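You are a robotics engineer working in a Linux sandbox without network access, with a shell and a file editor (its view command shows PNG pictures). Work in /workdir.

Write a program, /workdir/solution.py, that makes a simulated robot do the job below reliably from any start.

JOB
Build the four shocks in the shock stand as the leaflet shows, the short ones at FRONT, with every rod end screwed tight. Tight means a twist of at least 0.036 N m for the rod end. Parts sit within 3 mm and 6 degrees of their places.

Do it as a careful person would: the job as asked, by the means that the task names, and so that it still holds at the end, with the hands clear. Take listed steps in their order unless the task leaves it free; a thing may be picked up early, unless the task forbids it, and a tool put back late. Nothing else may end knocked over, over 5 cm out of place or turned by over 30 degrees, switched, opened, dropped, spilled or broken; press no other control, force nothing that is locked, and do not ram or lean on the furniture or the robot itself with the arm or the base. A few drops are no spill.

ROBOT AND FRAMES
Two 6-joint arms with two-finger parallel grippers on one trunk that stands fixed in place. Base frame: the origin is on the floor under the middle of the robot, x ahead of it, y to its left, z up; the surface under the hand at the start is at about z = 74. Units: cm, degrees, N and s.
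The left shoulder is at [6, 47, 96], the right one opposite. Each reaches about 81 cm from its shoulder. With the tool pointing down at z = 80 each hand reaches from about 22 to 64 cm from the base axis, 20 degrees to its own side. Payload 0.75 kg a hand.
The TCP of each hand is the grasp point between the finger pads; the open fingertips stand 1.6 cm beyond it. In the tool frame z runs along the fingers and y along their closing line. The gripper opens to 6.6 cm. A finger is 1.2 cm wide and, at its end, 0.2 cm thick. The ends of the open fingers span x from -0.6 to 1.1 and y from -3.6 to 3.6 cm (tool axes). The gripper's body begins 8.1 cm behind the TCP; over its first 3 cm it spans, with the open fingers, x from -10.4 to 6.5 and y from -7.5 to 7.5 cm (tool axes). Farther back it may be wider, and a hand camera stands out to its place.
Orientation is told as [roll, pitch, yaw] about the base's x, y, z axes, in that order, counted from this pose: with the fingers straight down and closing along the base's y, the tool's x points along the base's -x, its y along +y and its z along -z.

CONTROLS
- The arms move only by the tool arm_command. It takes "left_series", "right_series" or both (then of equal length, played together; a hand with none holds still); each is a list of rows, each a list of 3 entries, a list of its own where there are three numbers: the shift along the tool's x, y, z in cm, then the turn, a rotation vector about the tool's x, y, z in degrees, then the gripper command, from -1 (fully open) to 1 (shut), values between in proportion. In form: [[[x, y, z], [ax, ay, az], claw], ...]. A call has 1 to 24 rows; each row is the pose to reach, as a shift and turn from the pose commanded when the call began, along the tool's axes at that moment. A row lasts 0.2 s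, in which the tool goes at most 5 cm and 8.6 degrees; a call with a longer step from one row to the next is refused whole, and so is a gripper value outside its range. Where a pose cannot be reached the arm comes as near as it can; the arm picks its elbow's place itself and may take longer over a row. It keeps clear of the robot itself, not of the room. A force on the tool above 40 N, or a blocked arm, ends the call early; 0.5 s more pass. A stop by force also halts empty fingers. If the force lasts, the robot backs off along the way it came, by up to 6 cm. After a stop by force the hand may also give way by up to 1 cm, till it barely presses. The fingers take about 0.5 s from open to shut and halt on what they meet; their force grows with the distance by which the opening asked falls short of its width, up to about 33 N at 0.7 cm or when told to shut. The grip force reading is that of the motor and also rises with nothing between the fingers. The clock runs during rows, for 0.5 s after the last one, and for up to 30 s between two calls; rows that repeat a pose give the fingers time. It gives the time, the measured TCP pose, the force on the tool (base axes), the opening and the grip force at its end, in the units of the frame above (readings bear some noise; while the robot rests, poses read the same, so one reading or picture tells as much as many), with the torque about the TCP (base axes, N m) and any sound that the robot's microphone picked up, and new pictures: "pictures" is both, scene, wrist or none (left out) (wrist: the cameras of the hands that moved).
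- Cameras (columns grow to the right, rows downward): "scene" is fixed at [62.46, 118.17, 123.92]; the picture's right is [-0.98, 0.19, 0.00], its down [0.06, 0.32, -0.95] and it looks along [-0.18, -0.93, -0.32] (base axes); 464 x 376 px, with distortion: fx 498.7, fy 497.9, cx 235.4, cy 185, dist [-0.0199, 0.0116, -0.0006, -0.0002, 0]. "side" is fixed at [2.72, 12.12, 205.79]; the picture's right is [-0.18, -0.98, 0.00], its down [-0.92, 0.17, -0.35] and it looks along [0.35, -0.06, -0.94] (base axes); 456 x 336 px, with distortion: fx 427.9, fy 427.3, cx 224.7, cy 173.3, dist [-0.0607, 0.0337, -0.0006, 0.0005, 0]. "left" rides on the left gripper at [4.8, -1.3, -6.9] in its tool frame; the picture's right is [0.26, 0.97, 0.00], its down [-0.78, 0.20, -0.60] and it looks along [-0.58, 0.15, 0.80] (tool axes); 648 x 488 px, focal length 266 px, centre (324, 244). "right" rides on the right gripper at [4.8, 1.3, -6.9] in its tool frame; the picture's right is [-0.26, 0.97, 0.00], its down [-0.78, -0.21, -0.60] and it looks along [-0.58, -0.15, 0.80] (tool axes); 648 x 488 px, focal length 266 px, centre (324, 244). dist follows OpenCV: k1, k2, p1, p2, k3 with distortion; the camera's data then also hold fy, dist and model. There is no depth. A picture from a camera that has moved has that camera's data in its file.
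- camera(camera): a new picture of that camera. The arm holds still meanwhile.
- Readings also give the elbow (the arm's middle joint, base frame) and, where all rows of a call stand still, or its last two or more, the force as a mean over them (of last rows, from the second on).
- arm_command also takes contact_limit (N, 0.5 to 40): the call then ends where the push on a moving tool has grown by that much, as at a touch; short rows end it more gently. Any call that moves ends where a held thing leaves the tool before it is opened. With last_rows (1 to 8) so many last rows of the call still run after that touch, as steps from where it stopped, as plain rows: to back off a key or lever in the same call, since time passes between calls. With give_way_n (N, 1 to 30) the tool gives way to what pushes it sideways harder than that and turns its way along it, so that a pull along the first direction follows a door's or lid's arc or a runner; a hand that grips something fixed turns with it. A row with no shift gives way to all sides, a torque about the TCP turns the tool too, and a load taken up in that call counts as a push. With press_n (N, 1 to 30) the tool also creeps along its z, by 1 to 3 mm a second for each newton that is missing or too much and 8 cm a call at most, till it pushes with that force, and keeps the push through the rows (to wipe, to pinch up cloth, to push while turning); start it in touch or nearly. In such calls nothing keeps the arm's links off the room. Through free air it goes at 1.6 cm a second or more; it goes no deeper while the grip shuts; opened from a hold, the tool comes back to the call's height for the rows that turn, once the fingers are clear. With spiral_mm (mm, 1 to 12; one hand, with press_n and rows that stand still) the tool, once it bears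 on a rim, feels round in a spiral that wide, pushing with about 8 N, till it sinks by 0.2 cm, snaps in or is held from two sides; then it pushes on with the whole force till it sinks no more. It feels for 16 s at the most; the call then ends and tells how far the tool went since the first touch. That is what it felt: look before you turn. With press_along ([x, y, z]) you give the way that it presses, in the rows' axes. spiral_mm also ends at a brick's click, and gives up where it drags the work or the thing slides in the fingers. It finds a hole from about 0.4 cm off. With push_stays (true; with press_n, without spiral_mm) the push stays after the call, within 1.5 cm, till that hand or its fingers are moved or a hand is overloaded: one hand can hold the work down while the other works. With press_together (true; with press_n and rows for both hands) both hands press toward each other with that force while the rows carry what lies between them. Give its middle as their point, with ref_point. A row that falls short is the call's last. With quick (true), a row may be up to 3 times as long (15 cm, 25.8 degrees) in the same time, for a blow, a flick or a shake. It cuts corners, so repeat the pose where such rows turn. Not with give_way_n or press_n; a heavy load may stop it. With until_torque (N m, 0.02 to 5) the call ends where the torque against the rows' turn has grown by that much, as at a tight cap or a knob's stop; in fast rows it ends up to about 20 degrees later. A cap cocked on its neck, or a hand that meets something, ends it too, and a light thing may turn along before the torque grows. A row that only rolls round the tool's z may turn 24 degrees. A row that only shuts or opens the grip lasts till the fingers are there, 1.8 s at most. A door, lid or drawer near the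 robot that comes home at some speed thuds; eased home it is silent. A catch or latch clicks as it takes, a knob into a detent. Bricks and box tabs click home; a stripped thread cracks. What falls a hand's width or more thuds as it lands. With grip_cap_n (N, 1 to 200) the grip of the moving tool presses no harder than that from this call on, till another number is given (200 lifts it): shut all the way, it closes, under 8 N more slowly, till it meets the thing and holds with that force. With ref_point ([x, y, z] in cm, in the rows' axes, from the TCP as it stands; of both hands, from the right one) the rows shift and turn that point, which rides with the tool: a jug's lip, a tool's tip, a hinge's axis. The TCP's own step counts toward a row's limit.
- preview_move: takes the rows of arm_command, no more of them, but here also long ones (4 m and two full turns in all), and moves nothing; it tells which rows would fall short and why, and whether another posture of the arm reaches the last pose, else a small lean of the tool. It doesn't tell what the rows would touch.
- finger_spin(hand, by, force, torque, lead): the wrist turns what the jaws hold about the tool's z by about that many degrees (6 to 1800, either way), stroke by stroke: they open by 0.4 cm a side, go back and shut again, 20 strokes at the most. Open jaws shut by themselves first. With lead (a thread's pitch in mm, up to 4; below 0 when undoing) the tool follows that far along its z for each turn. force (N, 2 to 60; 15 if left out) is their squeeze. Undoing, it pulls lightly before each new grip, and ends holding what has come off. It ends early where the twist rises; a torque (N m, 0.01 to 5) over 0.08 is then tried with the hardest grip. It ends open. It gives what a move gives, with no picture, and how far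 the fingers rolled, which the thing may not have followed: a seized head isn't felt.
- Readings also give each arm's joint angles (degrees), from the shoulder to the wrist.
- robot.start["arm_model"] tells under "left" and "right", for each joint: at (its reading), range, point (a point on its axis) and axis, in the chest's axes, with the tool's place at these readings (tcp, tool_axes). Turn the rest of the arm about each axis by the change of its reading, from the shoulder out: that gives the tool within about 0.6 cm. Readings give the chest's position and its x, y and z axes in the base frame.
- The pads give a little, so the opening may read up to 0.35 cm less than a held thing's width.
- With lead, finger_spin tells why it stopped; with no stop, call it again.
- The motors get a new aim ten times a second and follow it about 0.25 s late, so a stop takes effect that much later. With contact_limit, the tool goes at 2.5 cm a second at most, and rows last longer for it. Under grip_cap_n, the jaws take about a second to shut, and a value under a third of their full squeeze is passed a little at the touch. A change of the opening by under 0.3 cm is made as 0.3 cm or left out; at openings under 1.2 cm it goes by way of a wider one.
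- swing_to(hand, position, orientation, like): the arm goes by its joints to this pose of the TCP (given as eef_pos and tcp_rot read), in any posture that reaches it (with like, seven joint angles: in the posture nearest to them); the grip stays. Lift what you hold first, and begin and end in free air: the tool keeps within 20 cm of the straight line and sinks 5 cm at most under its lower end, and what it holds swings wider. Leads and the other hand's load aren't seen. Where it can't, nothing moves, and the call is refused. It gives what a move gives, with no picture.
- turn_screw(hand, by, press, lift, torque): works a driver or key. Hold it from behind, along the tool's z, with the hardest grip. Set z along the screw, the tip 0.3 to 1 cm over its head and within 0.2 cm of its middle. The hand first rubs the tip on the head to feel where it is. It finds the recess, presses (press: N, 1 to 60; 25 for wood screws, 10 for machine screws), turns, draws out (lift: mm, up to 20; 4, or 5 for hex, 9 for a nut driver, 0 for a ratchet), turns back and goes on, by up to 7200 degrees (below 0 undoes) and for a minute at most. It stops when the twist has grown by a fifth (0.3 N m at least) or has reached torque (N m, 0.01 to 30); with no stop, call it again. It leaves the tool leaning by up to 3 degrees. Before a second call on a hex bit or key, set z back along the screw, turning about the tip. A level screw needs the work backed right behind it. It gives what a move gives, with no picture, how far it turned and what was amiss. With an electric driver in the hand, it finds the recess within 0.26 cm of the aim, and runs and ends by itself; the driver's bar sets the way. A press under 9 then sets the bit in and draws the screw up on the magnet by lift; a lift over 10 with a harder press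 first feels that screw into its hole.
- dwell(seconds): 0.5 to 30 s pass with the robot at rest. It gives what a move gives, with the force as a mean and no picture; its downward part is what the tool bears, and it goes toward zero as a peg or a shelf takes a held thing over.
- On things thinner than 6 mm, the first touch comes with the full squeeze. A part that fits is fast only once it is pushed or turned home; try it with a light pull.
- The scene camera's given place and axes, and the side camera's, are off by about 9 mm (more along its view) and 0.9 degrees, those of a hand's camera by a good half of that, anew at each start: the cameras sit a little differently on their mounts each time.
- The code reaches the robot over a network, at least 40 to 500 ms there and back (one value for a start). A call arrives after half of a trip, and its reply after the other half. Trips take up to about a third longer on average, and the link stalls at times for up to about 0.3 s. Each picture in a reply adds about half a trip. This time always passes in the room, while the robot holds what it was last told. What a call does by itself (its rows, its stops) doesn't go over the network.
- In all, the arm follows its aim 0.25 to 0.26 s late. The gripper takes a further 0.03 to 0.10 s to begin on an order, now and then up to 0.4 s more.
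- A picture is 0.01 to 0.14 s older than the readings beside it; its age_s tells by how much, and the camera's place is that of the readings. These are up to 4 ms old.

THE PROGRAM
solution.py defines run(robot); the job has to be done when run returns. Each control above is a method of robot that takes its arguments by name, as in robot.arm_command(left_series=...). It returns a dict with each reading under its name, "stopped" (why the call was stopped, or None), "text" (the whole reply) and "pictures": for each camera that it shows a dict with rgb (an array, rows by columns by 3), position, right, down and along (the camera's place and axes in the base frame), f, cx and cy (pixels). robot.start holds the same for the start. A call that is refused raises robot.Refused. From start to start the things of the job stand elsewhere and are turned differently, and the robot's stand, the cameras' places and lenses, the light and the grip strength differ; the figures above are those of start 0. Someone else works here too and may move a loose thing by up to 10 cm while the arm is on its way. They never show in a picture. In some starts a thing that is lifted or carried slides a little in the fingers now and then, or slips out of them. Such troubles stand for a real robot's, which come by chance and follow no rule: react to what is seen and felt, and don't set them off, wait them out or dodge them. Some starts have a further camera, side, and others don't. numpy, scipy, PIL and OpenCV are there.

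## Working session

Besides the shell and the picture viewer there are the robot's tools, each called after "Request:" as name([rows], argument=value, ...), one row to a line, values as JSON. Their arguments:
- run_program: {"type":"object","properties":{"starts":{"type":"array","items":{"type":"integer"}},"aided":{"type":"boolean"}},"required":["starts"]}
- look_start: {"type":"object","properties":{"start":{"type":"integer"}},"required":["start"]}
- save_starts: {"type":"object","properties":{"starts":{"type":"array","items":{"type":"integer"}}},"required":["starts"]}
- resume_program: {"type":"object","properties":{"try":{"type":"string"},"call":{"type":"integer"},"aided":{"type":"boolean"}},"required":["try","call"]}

Start 0 reads:
t: 0.0
left_eef_pos: [44.24, 27.59, 99.3]
left_tcp_rot: [0.5, 1.1, -0.1]
left_contact_force: [-0.4, -0.5, 0.2]
left_torque: [0.02, -0.01, 0.0]
left_opening: 6.6
left_finger_force: 0.0
left_joint angles: [26.9, 15.2, 0.0, 82.8, 0.0, 83.3, 26.7]
left_elbow: [18.11, 40.9, 123.41]
right_eef_pos: [34.6, -6.45, 98.98]
right_tcp_rot: [-1.0, 0.7, 0.4]
right_contact_force: [0.5, -0.6, 0.7]
right_torque: [-0.05, 0.04, -0.03]
right_opening: 6.6
right_finger_force: 0.0
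right_joint angles: [54.8, 29.7, 0.0, 60.6, 0.1, 91.0, 54.4]
right_elbow: [17.61, -30.6, 119.09]
chest position: [0.01, 0.02, 96.0]
chest axes: [[1.0, 0.0, 0.0], [0.0, 1.0, 0.0], [0.0, 0.0, 1.0]]
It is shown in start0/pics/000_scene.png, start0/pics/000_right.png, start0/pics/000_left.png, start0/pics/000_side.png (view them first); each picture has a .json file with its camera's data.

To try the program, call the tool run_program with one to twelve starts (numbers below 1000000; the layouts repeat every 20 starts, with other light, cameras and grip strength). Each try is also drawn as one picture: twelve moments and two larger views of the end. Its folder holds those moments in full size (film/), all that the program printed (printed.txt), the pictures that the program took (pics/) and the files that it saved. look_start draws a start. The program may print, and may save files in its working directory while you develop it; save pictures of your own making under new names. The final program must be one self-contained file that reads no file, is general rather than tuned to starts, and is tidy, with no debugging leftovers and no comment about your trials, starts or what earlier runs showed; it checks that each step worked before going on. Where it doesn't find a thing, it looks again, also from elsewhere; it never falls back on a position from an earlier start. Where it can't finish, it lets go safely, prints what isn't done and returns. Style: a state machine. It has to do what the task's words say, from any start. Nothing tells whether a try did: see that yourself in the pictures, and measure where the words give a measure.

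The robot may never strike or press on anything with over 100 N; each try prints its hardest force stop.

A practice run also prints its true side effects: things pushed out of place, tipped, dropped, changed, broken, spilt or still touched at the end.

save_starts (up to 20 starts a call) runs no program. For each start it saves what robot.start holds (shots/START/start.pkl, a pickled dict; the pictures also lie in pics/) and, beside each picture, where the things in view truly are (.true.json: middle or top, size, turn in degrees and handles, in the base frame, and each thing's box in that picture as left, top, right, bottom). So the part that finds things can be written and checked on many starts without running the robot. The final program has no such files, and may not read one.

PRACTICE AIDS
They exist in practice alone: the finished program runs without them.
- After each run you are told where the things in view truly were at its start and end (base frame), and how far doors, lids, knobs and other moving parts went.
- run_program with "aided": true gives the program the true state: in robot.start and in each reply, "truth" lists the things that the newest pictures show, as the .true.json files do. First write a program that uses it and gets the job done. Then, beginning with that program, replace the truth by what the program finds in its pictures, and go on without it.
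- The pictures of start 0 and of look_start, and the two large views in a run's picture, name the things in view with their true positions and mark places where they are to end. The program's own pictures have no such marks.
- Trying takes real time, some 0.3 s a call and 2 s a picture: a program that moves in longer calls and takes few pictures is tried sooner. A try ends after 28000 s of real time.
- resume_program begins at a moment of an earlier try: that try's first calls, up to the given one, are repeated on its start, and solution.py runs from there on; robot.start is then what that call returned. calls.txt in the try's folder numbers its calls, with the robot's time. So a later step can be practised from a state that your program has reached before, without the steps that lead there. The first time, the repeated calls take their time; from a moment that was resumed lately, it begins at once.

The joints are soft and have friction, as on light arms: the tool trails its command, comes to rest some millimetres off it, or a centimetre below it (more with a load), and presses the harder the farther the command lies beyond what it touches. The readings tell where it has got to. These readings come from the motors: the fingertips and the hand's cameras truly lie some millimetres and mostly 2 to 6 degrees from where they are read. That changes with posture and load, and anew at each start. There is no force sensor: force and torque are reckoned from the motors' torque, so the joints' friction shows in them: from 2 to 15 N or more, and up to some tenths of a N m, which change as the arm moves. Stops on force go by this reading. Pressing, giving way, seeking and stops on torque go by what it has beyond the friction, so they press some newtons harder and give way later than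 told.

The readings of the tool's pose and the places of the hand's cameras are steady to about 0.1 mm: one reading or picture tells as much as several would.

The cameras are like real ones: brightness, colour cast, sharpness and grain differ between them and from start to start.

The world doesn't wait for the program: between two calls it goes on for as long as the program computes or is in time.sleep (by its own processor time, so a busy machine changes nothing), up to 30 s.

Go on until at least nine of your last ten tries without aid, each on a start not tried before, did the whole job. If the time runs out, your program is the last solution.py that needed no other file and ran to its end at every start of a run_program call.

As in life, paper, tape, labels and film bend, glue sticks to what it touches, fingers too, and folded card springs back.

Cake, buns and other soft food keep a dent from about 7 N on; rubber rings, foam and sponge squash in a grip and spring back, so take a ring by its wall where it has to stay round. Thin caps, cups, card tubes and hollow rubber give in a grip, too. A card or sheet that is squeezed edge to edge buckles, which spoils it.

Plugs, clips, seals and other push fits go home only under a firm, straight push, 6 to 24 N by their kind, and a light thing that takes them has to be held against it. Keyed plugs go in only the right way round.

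```bash
cd /workdir; ls -laR . | head -50; nproc; free -g; python3 -c "import numpy, scipy, cv2, PIL; print(numpy.__version__, scipy.__version__, cv2.__version__, PIL.__version__)"; pip list 2>/dev/null
```

```text
.:
total 16
drwxr-xr-x  4 agent agent 4096 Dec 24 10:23 .
drwxr-xr-x 22 root  root  4096 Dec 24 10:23 ..
drwxr-xr-x  2 agent agent 4096 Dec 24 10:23 pics
drwxr-xr-x  3 agent agent 4096 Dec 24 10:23 start0

./pics:
total 8
drwxr-xr-x 2 agent agent 4096 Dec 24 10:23 .
drwxr-xr-x 4 agent agent 4096 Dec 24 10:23 ..

./start0:
total 12
drwxr-xr-x 3 agent agent 4096 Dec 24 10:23 .
drwxr-xr-x 4 agent agent 4096 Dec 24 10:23 ..
drwxr-xr-x 2 agent agent 4096 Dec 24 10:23 pics

./start0/pics:
total 1224
drwxr-xr-x 2 agent agent   4096 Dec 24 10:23 .
drwxr-xr-x 3 agent agent   4096 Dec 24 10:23 ..
-rw-r--r-- 1 agent agent    196 Jan  1  1970 000_left.json
-rw-r--r-- 1 agent agent 356757 Jan  1  1970 000_left.png
-rw-r--r-- 1 agent agent    197 Jan  1  1970 000_right.json
-rw-r--r-- 1 agent agent 405768 Jan  1  1970 000_right.png
-rw-r--r-- 1 agent agent    276 Jan  1  1970 000_scene.json
-rw-r--r-- 1 agent agent 223507 Jan  1  1970 000_scene.png
-rw-r--r-- 1 agent agent    274 Jan  1  1970 000_side.json
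-rw-r--r-- 1 agent agent 233012 Jan  1  1970 000_side.png
2
               total        used        free      shared  buff/cache   available
Mem:               3           0           3           0           0           3
Swap:              0           0           0
2.3.5 1.16.1 4.12.0 12.3.0
```

View /workdir/start0/pics/000_scene.png

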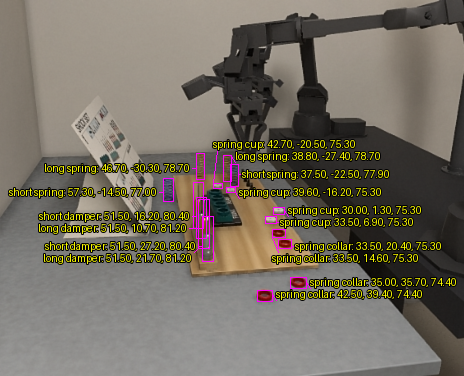

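View /workdir/start0/pics/000_right.png

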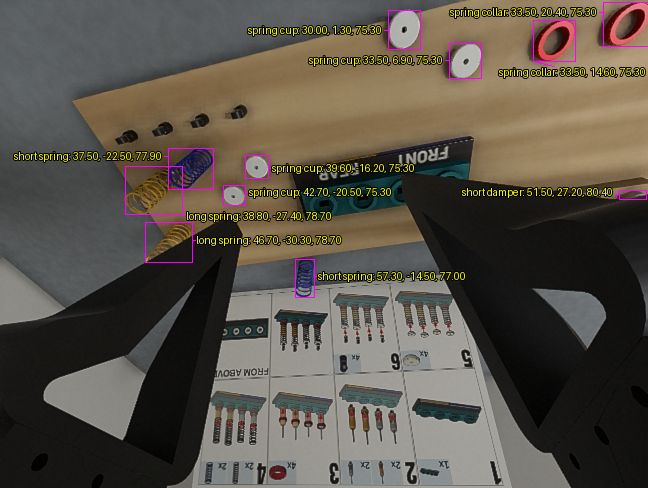

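View /workdir/start0/pics/000_left.png

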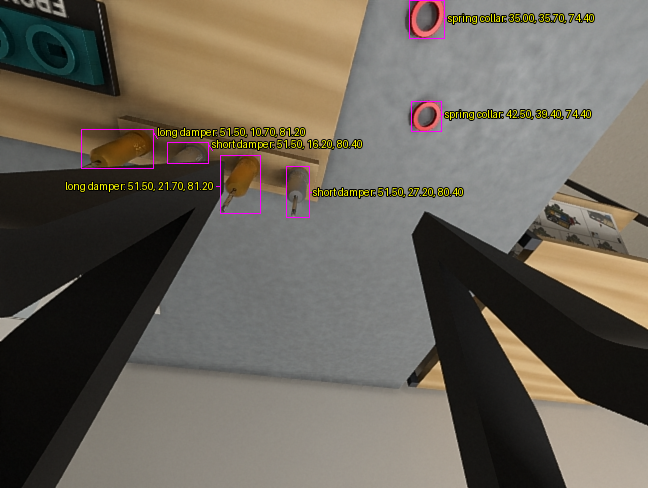

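View /workdir/start0/pics/000_side.png

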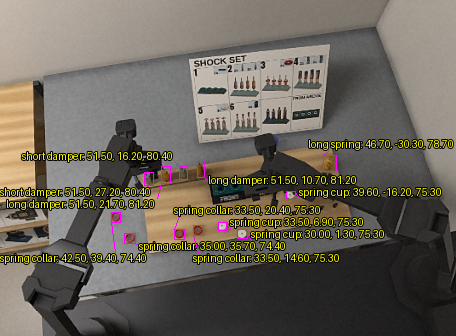

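Request:
save_starts(starts=[0,1,2,3,4,5,6,7,8,9,10,11,12,13,14,15,16,17,18,19])

```text
shots/0: start.pkl, pics/000_scene.true.json, pics/000_right.true.json, pics/000_left.true.json, pics/000_side.true.json
shots/1: start.pkl, pics/000_scene.true.json, pics/000_right.true.json, pics/000_left.true.json, pics/000_side.true.json
shots/2: start.pkl, pics/000_scene.true.json, pics/000_right.true.json, pics/000_left.true.json, pics/000_side.true.json
shots/3: start.pkl, pics/000_scene.true.json, pics/000_right.true.json, pics/000_left.true.json, pics/000_side.true.json
shots/4: start.pkl, pics/000_scene.true.json, pics/000_right.true.json, pics/000_left.true.json, pics/000_side.true.json
shots/5: start.pkl, pics/000_scene.true.json, pics/000_right.true.json, pics/000_left.true.json, pics/000_side.true.json
shots/6: start.pkl, pics/000_scene.true.json, pics/000_right.true.json, pics/000_left.true.json, pics/000_side.true.json
shots/7: start.pkl, pics/000_scene.true.json, pics/000_right.true.json, pics/000_left.true.json, pics/000_side.true.json
shots/8: start.pkl, pics/000_scene.true.json, pics/000_right.true.json, pics/000_left.true.json, pics/000_side.true.json
shots/9: start.pkl, pics/000_scene.true.json, pics/000_right.true.json, pics/000_left.true.json, pics/000_side.true.json
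shots/10: start.pkl, pics/000_scene.true.json, pics/000_right.true.json, pics/000_left.true.json, pics/000_side.true.json
shots/11: start.pkl, pics/000_scene.true.json, pics/000_right.true.json, pics/000_left.true.json, pics/000_side.true.json
shots/12: start.pkl, pics/000_scene.true.json, pics/000_right.true.json, pics/000_left.true.json, pics/000_side.true.json
shots/13: start.pkl, pics/000_scene.true.json, pics/000_right.true.json, pics/000_left.true.json, pics/000_side.true.json
shots/14: start.pkl, pics/000_scene.true.json, pics/000_right.true.json, pics/000_left.true.json, pics/000_side.true.json
shots/15: start.pkl, pics/000_scene.true.json, pics/000_right.true.json, pics/000_left.true.json, pics/000_side.true.json
shots/16: start.pkl, pics/000_scene.true.json, pics/000_right.true.json, pics/000_left.true.json, pics/000_side.true.json
shots/17: start.pkl, pics/000_scene.true.json, pics/000_right.true.json, pics/000_left.true.json, pics/000_side.true.json
shots/18: start.pkl, pics/000_scene.true.json, pics/000_right.true.json, pics/000_left.true.json, pics/000_side.true.json
shots/19: start.pkl, pics/000_scene.true.json, pics/000_right.true.json, pics/000_left.true.json, pics/000_side.true.json
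```

```bash
cd /workdir; cat start0/pics/*.json; echo; ls -R shots | head -40
```

```text
{"position": [39.55, 26.23, 106.24], "right": [-0.2527, 0.9675, 0.0124], "down": [0.7871, 0.1981, 0.5842], "along": [0.5627, 0.1575, -0.8115], "f": 265.9, "cx": 324.0, "cy": 244.0, "age_s": 0.069}{"position": [29.98, -5.12, 106.07], "right": [0.2499, 0.968, -0.0203], "down": [0.7843, -0.1901, 0.5906], "along": [0.5678, -0.1636, -0.8067], "f": 265.9, "cx": 324.0, "cy": 244.0, "age_s": 0.078}{"position": [62.46, 118.17, 123.92], "right": [-0.9818, 0.1901, 0.0], "down": [0.0615, 0.3175, -0.9462], "along": [-0.1799, -0.929, -0.3234], "f": 498.7, "cx": 235.4, "cy": 185.0, "fy": 497.9, "dist": [-0.0199, 0.0116, -0.0006, -0.0002, 0], "model": "radial", "age_s": 0.083}{"position": [2.72, 12.12, 205.79], "right": [-0.181, -0.9835, 0.0], "down": [-0.9205, 0.1694, -0.3522], "along": [0.3464, -0.0638, -0.9359], "f": 427.9, "cx": 224.7, "cy": 173.3, "fy": 427.3, "dist": [-0.0607, 0.0337, -0.0006, 0.0005, 0], "model": "radial", "age_s": 0.067}
shots:
0
1
10
11
12
13
14
15
16
17
18
19
2
3
4
5
6
7
8
9

shots/0:
pics
start.pkl

shots/0/pics:
000_left.json
000_left.png
000_left.true.json
000_right.json
000_right.png
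000_right.true.json
000_scene.json
000_scene.png
000_scene.true.json
000_side.json
000_side.png
000_side.true.json
```

```bash
cd /workdir; for c in scene right left side; do cat shots/0/pics/000_$c.true.json; echo; echo; done; python3 -c "
import pickle
d=pickle.load(open('shots/0/start.pkl','rb'))
for k,v in d.items():
    if k=='pictures':
        for c,p in v.items(): print(c,{a:(b.shape if hasattr(b,'shape') and b.ndim>1 else b) for a,b in p.items()})
    else: print(k,repr(v))
"
```

```text
{"time_s": 0.0, "things": [{"name": "short damper", "centre": [51.5, 16.2, 80.4], "size": [2.4, 2.4, 10.3], "yaw": -90.0, "tilt": 0, "foot_top_z": [75.2, 85.6], "box": [196, 197, 206, 238]}, {"name": "spring collar", "centre": [35.0, 35.7, 74.4], "size": [2.9, 2.9, 0.8], "yaw": -95.0, "tilt": 0, "foot_top_z": [74.0, 74.8], "box": [290, 277, 306, 288]}, {"name": "short spring", "centre": [57.3, -14.5, 77.0], "size": [2.6, 2.6, 6.0], "yaw": 55.0, "tilt": 0, "foot_top_z": [74.0, 80.0], "box": [163, 178, 173, 201]}, {"name": "spring cup", "centre": [33.5, 6.9, 75.3], "size": [2.7, 2.7, 0.9], "yaw": -90.0, "tilt": 0, "foot_top_z": [74.9, 75.8], "box": [265, 216, 276, 223]}, {"name": "short damper", "centre": [51.5, 27.2, 80.4], "size": [2.4, 2.4, 10.3], "yaw": -65.0, "tilt": 0, "foot_top_z": [75.2, 85.6], "box": [202, 216, 213, 261]}, {"name": "spring collar", "centre": [33.5, 20.4, 75.3], "size": [2.9, 2.9, 0.8], "yaw": -90.0, "tilt": 0, "foot_top_z": [74.9, 75.7], "box": [278, 239, 291, 248]}, {"name": "short spring", "centre": [37.5, -22.5, 77.9], "size": [2.6, 2.6, 6.0], "yaw": 45.0, "tilt": 0, "foot_top_z": [74.9, 80.9], "box": [230, 164, 238, 186]}, {"name": "spring cup", "centre": [30.0, 1.3, 75.3], "size": [2.7, 2.7, 0.9], "yaw": 36.0, "tilt": 0, "foot_top_z": [74.9, 75.8],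 "box": [273, 207, 284, 214]}, {"name": "long damper", "centre": [51.5, 10.7, 81.2], "size": [2.4, 2.4, 11.9], "yaw": -110.0, "tilt": 0, "foot_top_z": [75.2, 87.2], "box": [193, 182, 203, 228]}, {"name": "spring collar", "centre": [33.5, 14.6, 75.3], "size": [2.9, 2.9, 0.8], "yaw": -90.0, "tilt": 0, "foot_top_z": [74.9, 75.7], "box": [272, 229, 285, 237]}, {"name": "long spring", "centre": [38.8, -27.4, 78.7], "size": [2.6, 2.6, 7.6], "yaw": 71.0, "tilt": 0, "foot_top_z": [74.9, 82.5], "box": [223, 155, 231, 181]}, {"name": "spring cup", "centre": [39.6, -16.2, 75.3], "size": [2.7, 2.7, 0.9], "yaw": 1.0, "tilt": 0, "foot_top_z": [74.9, 75.8], "box": [226, 187, 235, 192]}, {"name": "long damper", "centre": [51.5, 21.7, 81.2], "size": [2.4, 2.4, 11.9], "yaw": -80.0, "tilt": 0, "foot_top_z": [75.2, 87.2], "box": [198, 199, 209, 248]}, {"name": "spring collar", "centre": [42.5, 39.4, 74.4], "size": [2.9, 2.9, 0.8], "yaw": -126.0, "tilt": 0, "foot_top_z": [74.0, 74.8], "box": [257, 290, 272, 301]}, {"name": "long spring", "centre": [46.7, -30.3, 78.7], "size": [2.6, 2.6, 7.6], "yaw": -114.0, "tilt": 0, "foot_top_z": [74.9, 82.5], "box": [196, 153, 204, 179]}, {"name": "spring cup", "centre": [42.7, -20.5, 75.3], "size": [2.7, 2.7, 0.9], "yaw": -87.0, "tilt": 0, "foot_top_z": [74.9, 75.8], "box": [213, 183, 222, 188]}]}

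{"time_s": 0.0, "things": [{"name": "short damper", "centre": [51.5, 16.2, 80.4], "size": [2.4, 2.4, 10.3], "yaw": -90.0, "tilt": 0, "foot_top_z": [75.2, 85.6]}, {"name": "spring collar", "centre": [35.0, 35.7, 74.4], "size": [2.9, 2.9, 0.8], "yaw": -95.0, "tilt": 0, "foot_top_z": [74.0, 74.8]}, {"name": "short spring", "centre": [57.3, -14.5, 77.0], "size": [2.6, 2.6, 6.0], "yaw": 55.0, "tilt": 0, "foot_top_z": [74.0, 80.0], "box": [295, 259, 314, 297]}, {"name": "spring cup", "centre": [33.5, 6.9, 75.3], "size": [2.7, 2.7, 0.9], "yaw": -90.0, "tilt": 0, "foot_top_z": [74.9, 75.8], "box": [449, 43, 481, 78]}, {"name": "short damper", "centre": [51.5, 27.2, 80.4], "size": [2.4, 2.4, 10.3], "yaw": -65.0, "tilt": 0, "foot_top_z": [75.2, 85.6], "box": [619, 190, 646, 199]}, {"name": "spring collar", "centre": [33.5, 20.4, 75.3], "size": [2.9, 2.9, 0.8], "yaw": -90.0, "tilt": 0, "foot_top_z": [74.9, 75.7], "box": [603, 2, 648, 46]}, {"name": "short spring", "centre": [37.5, -22.5, 77.9], "size": [2.6, 2.6, 6.0], "yaw": 45.0, "tilt": 0, "foot_top_z": [74.9, 80.9], "box": [168, 148, 213, 189]}, {"name": "spring cup", "centre": [30.0, 1.3, 75.3], "size": [2.7, 2.7, 0.9], "yaw": 36.0, "tilt": 0, "foot_top_z": [74.9, 75.8], "box": [388, 10, 420, 49]}, {"name": "long damper", "centre": [51.5, 10.7, 81.2], "size": [2.4, 2.4, 11.9], "yaw": -110.0, "tilt": 0, "foot_top_z": [75.2, 87.2]}, {"name": "spring collar", "centre": [33.5, 14.6, 75.3], "size": [2.9, 2.9, 0.8], "yaw": -90.0, "tilt": 0, "foot_top_z": [74.9, 75.7], "box": [533, 20, 575, 61]}, {"name": "long spring", "centre": [38.8, -27.4, 78.7], "size": [2.6, 2.6, 7.6], "yaw": 71.0, "tilt": 0, "foot_top_z": [74.9, 82.5], "box": [125, 166, 182, 214]}, {"name": "spring cup", "centre": [39.6, -16.2, 75.3], "size": [2.7, 2.7, 0.9],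 "yaw": 1.0, "tilt": 0, "foot_top_z": [74.9, 75.8], "box": [245, 155, 268, 178]}, {"name": "long damper", "centre": [51.5, 21.7, 81.2], "size": [2.4, 2.4, 11.9], "yaw": -80.0, "tilt": 0, "foot_top_z": [75.2, 87.2]}, {"name": "spring collar", "centre": [42.5, 39.4, 74.4], "size": [2.9, 2.9, 0.8], "yaw": -126.0, "tilt": 0, "foot_top_z": [74.0, 74.8]}, {"name": "long spring", "centre": [46.7, -30.3, 78.7], "size": [2.6, 2.6, 7.6], "yaw": -114.0, "tilt": 0, "foot_top_z": [74.9, 82.5], "box": [145, 222, 192, 262]}, {"name": "spring cup", "centre": [42.7, -20.5, 75.3], "size": [2.7, 2.7, 0.9], "yaw": -87.0, "tilt": 0, "foot_top_z": [74.9, 75.8], "box": [223, 185, 245, 205]}]}

{"time_s": 0.0, "things": [{"name": "short damper", "centre": [51.5, 16.2, 80.4], "size": [2.4, 2.4, 10.3], "yaw": -90.0, "tilt": 0, "foot_top_z": [75.2, 85.6], "box": [167, 142, 208, 163]}, {"name": "spring collar", "centre": [35.0, 35.7, 74.4], "size": [2.9, 2.9, 0.8], "yaw": -95.0, "tilt": 0, "foot_top_z": [74.0, 74.8], "box": [409, 0, 444, 38]}, {"name": "short spring", "centre": [57.3, -14.5, 77.0], "size": [2.6, 2.6, 6.0], "yaw": 55.0, "tilt": 0, "foot_top_z": [74.0, 80.0]}, {"name": "spring cup", "centre": [33.5, 6.9, 75.3], "size": [2.7, 2.7, 0.9], "yaw": -90.0, "tilt": 0, "foot_top_z": [74.9, 75.8]}, {"name": "short damper", "centre": [51.5, 27.2, 80.4], "size": [2.4, 2.4, 10.3], "yaw": -65.0, "tilt": 0, "foot_top_z": [75.2, 85.6], "box": [286, 166, 309, 217]}, {"name": "spring collar", "centre": [33.5, 20.4, 75.3], "size": [2.9, 2.9, 0.8], "yaw": -90.0, "tilt": 0, "foot_top_z": [74.9, 75.7]}, {"name": "short spring", "centre": [37.5, -22.5, 77.9], "size": [2.6, 2.6, 6.0], "yaw": 45.0, "tilt": 0, "foot_top_z": [74.9, 80.9]}, {"name": "spring cup", "centre": [30.0, 1.3, 75.3], "size": [2.7, 2.7,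 0.9], "yaw": 36.0, "tilt": 0, "foot_top_z": [74.9, 75.8]}, {"name": "long damper", "centre": [51.5, 10.7, 81.2], "size": [2.4, 2.4, 11.9], "yaw": -110.0, "tilt": 0, "foot_top_z": [75.2, 87.2], "box": [81, 129, 153, 168]}, {"name": "spring collar", "centre": [33.5, 14.6, 75.3], "size": [2.9, 2.9, 0.8], "yaw": -90.0, "tilt": 0, "foot_top_z": [74.9, 75.7]}, {"name": "long spring", "centre": [38.8, -27.4, 78.7], "size": [2.6, 2.6, 7.6], "yaw": 71.0, "tilt": 0, "foot_top_z": [74.9, 82.5]}, {"name": "spring cup", "centre": [39.6, -16.2, 75.3], "size": [2.7, 2.7, 0.9], "yaw": 1.0, "tilt": 0, "foot_top_z": [74.9, 75.8]}, {"name": "long damper", "centre": [51.5, 21.7, 81.2], "size": [2.4, 2.4, 11.9], "yaw": -80.0, "tilt": 0, "foot_top_z": [75.2, 87.2], "box": [220, 155, 260, 213]}, {"name": "spring collar", "centre": [42.5, 39.4, 74.4], "size": [2.9, 2.9, 0.8], "yaw": -126.0, "tilt": 0, "foot_top_z": [74.0, 74.8], "box": [411, 101, 441, 131]}, {"name": "long spring", "centre": [46.7, -30.3, 78.7], "size": [2.6, 2.6, 7.6], "yaw": -114.0, "tilt": 0, "foot_top_z": [74.9, 82.5]}, {"name": "spring cup", "centre": [42.7, -20.5, 75.3], "size": [2.7, 2.7, 0.9], "yaw": -87.0, "tilt": 0, "foot_top_z": [74.9, 75.8]}]}

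{"time_s": 0.0, "things": [{"name": "short damper", "centre": [51.5, 16.2, 80.4], "size": [2.4, 2.4, 10.3], "yaw": -90.0, "tilt": 0, "foot_top_z": [75.2, 85.6], "box": [179, 166, 187, 179]}, {"name": "spring collar", "centre": [35.0, 35.7, 74.4], "size": [2.9, 2.9, 0.8], "yaw": -95.0, "tilt": 0, "foot_top_z": [74.0, 74.8], "box": [124, 233, 135, 243]}, {"name": "short spring", "centre": [57.3, -14.5, 77.0], "size": [2.6, 2.6, 6.0], "yaw": 55.0, "tilt": 0, "foot_top_z": [74.0, 80.0]}, {"name": "spring cup", "centre": [33.5, 6.9, 75.3], "size": [2.7, 2.7, 0.9], "yaw": -90.0, "tilt": 0, "foot_top_z": [74.9, 75.8], "box": [218, 222, 226, 230]}, {"name": "short damper", "centre": [51.5, 27.2, 80.4], "size": [2.4, 2.4, 10.3], "yaw": -65.0, "tilt": 0, "foot_top_z": [75.2, 85.6], "box": [144, 172, 153, 185]}, {"name": "spring collar", "centre": [33.5, 20.4, 75.3], "size": [2.9, 2.9, 0.8], "yaw": -90.0, "tilt": 0, "foot_top_z": [74.9, 75.7], "box": [174, 229, 184, 239]}, {"name": "short spring", "centre": [37.5, -22.5, 77.9], "size": [2.6, 2.6, 6.0], "yaw": 45.0, "tilt": 0, "foot_top_z": [74.9, 80.9]}, {"name": "spring cup", "centre": [30.0, 1.3, 75.3], "size": [2.7, 2.7, 0.9], "yaw": 36.0, "tilt": 0, "foot_top_z": [74.9, 75.8], "box": [237, 229, 247, 238]}, {"name": "long damper", "centre": [51.5, 10.7, 81.2], "size": [2.4, 2.4, 11.9], "yaw": -110.0, "tilt": 0, "foot_top_z": [75.2, 87.2], "box": [197, 161, 204, 177]}, {"name": "spring collar", "centre": [33.5, 14.6, 75.3], "size": [2.9, 2.9, 0.8], "yaw": -90.0, "tilt": 0, "foot_top_z": [74.9, 75.7], "box": [193, 225, 203, 235]}, {"name": "long spring", "centre": [38.8, -27.4, 78.7], "size": [2.6, 2.6, 7.6], "yaw": 71.0, "tilt": 0, "foot_top_z": [74.9, 82.5]}, {"name": "spring cup", "centre": [39.6, -16.2, 75.3], "size": [2.7, 2.7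, 0.9], "yaw": 1.0, "tilt": 0, "foot_top_z": [74.9, 75.8], "box": [286, 191, 295, 199]}, {"name": "long damper", "centre": [51.5, 21.7, 81.2], "size": [2.4, 2.4, 11.9], "yaw": -80.0, "tilt": 0, "foot_top_z": [75.2, 87.2], "box": [161, 166, 170, 183]}, {"name": "spring collar", "centre": [42.5, 39.4, 74.4], "size": [2.9, 2.9, 0.8], "yaw": -126.0, "tilt": 0, "foot_top_z": [74.0, 74.8], "box": [111, 212, 120, 222]}, {"name": "long spring", "centre": [46.7, -30.3, 78.7], "size": [2.6, 2.6, 7.6], "yaw": -114.0, "tilt": 0, "foot_top_z": [74.9, 82.5], "box": [323, 155, 336, 171]}, {"name": "spring cup", "centre": [42.7, -20.5, 75.3], "size": [2.7, 2.7, 0.9], "yaw": -87.0, "tilt": 0, "foot_top_z": [74.9, 75.8]}]}

stopped None
text 't: 0.0\nleft_eef_pos: [44.24, 27.59, 99.3]\nleft_tcp_rot: [0.5, 1.1, -0.1]\nleft_contact_force: [-0.4, -0.5, 0.2]\nleft_torque: [0.02, -0.01, 0.0]\nleft_opening: 6.6\nleft_finger_force: 0.0\nleft_joint angles: [26.9, 15.2, 0.0, 82.8, 0.0, 83.3, 26.7]\nleft_elbow: [18.11, 40.9, 123.41]\nright_eef_pos: [34.6, -6.45, 98.98]\nright_tcp_rot: [-1.0, 0.7, 0.4]\nright_contact_force: [0.5, -0.6, 0.7]\nright_torque: [-0.05, 0.04, -0.03]\nright_opening: 6.6\nright_finger_force: 0.0\nright_joint angles: [54.8, 29.7, 0.0, 60.6, 0.1, 91.0, 54.4]\nright_elbow: [17.61, -30.6, 119.09]\nchest position: [0.01, 0.02, 96.0]\nchest axes: [[1.0, 0.0, 0.0], [0.0, 1.0, 0.0], [0.0, 0.0, 1.0]]'
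t 0.0
left_eef_pos [44.24, 27.59, 99.3]
left_tcp_rot [0.5, 1.1, -0.1]
left_contact_force [-0.4, -0.5, 0.2]
left_torque [0.02, -0.01, 0.0]
left_opening 6.6
left_finger_force 0.0
left_joint angles [26.9, 15.2, 0.0, 82.8, 0.0, 83.3, 26.7]
left_elbow [18.11, 40.9, 123.41]
right_eef_pos [34.6, -6.45, 98.98]
right_tcp_rot [-1.0, 0.7, 0.4]
right_contact_force [0.5, -0.6, 0.7]
right_torque [-0.05, 0.04, -0.03]
right_opening 6.6
right_finger_force 0.0
right_joint angles [54.8, 29.7, 0.0, 60.6, 0.1, 91.0, 54.4]
right_elbow [17.61, -30.6, 119.09]
chest position [0.01, 0.02, 96.0]
chest axes [[1.0, 0.0, 0.0], [0.0, 1.0, 0.0], [0.0, 0.0, 1.0]]
scene {'position': array([ 62.46, 118.17, 123.92]), 'right': array([-0.9818,  0.1901,  0.    ]), 'down': array([ 0.0615,  0.3175, -0.9462]), 'along': array([-0.1799, -0.929 , -0.3234]), 'f': 498.7, 'cx': 235.4, 'cy': 185.0, 'fy': 497.9, 'dist': array([-0.0199,  0.0116, -0.0006, -0.0002,  0.    ]), 'model': 'radial', 'age_s': 0.083, 'rgb': (376, 464, 3)}
right {'position': array([ 29.98,  -5.12, 106.07]), 'right': array([ 0.2499,  0.968 , -0.0203]), 'down': array([ 0.7843, -0.1901,  0.5906]), 'along': array([ 0.5678, -0.1636, -0.8067]), 'f': 265.9, 'cx': 324.0, 'cy': 244.0, 'age_s': 0.078, 'rgb': (488, 648, 3)}
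left {'position': array([ 39.55,  26.23, 106.24]), 'right': array([-0.2527,  0.9675,  0.0124]), 'down': array([0.7871, 0.1981, 0.5842]), 'along': array([ 0.5627,  0.1575, -0.8115]), 'f': 265.9, 'cx': 324.0, 'cy': 244.0, 'age_s': 0.069, 'rgb': (488, 648, 3)}
side {'position': array([  2.72,  12.12, 205.79]), 'right': array([-0.181 , -0.9835,  0.    ]), 'down': array([-0.9205,  0.1694, -0.3522]), 'along': array([ 0.3464, -0.0638, -0.9359]), 'f': 427.9, 'cx': 224.7, 'cy': 173.3, 'fy': 427.3, 'dist': array([-0.0607,  0.0337, -0.0006,  0.0005,  0.    ]), 'model': 'radial', 'age_s': 0.067, 'rgb': (336, 456, 3)}
arm_model {'left': {'at': [26.87, 15.16, 0.0, 82.76, 0.05, 83.31, 26.67], 'range': [[-175.0, 175.0], [-104.0, 70.0], [0.0, 0.0], [2.0, 178.0], [-175.0, 175.0], [-105.0, 126.0], [-175.0, 175.0]], 'point': [[6.0, 47.0, -4.8], [6.0, 47.0, 0.0], [6.0, 47.0, 0.0], [18.13, 40.86, 27.4], [35.8, 31.9, 24.64], [44.63, 27.42, 23.27], [44.43, 27.52, 12.8]], 'axis': [[0.0, 0.0, -1.0], [0.452, 0.892, 0.0], [0.0, 0.0, 0.0], [0.452, 0.892, 0.0], [-0.8835, 0.4477, 0.1377], [0.4519, 0.8921, -0.0008], [0.0195, -0.009, 0.9998]], 'slides': [False, False, False, False, False, False, False], 'tcp': [44.25, 27.6, 3.3], 'tool_axes': [[-0.9998, 0.0025, 0.0187], [0.0027, 1.0, 0.0089], [-0.0187, 0.009, -0.9998]]}, 'right': {'at': [54.8, 29.71, 0.0, 60.59, 0.05, 90.95, 54.36], 'range': [[-175.0, 175.0], [-104.0, 70.0], [0.0, 0.0], [2.0, 178.0], [-175.0, 175.0], [-105.0, 126.0], [-175.0, 175.0]], 'point': [[6.0, -47.0, -4.81], [6.0, -47.0, 0.0], [6.0, -47.0, 0.0], [17.55, -30.63, 23.11], [29.08, -14.28, 23.0], [34.85, -6.11, 22.95], [34.71, -6.29, 12.48]], 'axis': [[0.0, 0.0, 1.0], [-0.8171, 0.5765, 0.0], [0.0, 0.0, 0.0], [-0.8171, 0.5765, 0.0], [0.5765, 0.8171, -0.0053], [-0.8171, 0.5765, 0.0009],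 [-0.0134, -0.0174, -0.9998]], 'slides': [False, False, False, False, False, False, False], 'tcp': [34.59, -6.46, 2.98], 'tool_axes': [[-0.9999, -0.0067, 0.0127], [-0.007, 0.9998, -0.0173], [-0.0126, -0.0174, -0.9998]]}}
```

```bash
cd /workdir; mkdir -p v; python3 -c "
from PIL import Image
im=Image.open('shots/0/pics/000_right.png'); print(im.size)
im.crop((180,270,530,488)).rotate(180).resize((1400,872),Image.LANCZOS).save('v/a.png')
im.crop((50,0,648,300)).resize((1495,750),Image.LANCZOS).save('v/b.png')
"
python3 - <<'E'
from PIL import Image
import os
for cam in ['right','left','scene','side']:
    ims=[]
    for s in range(20):
        p=f'/workdir/shots/{s}/pics/000_{cam}.png'
        ims.append(Image.open(p).convert('RGB').resize((432,325)) if os.path.exists(p) else Image.new('RGB',(432,325)))
    W=Image.new('RGB',(432*4,325*5))
    for i,im in enumerate(ims): W.paste(im,((i%4)*432,(i//4)*325))
    W.save(f'/workdir/v/all_{cam}.png')
E
```

```text
(648, 488)
```

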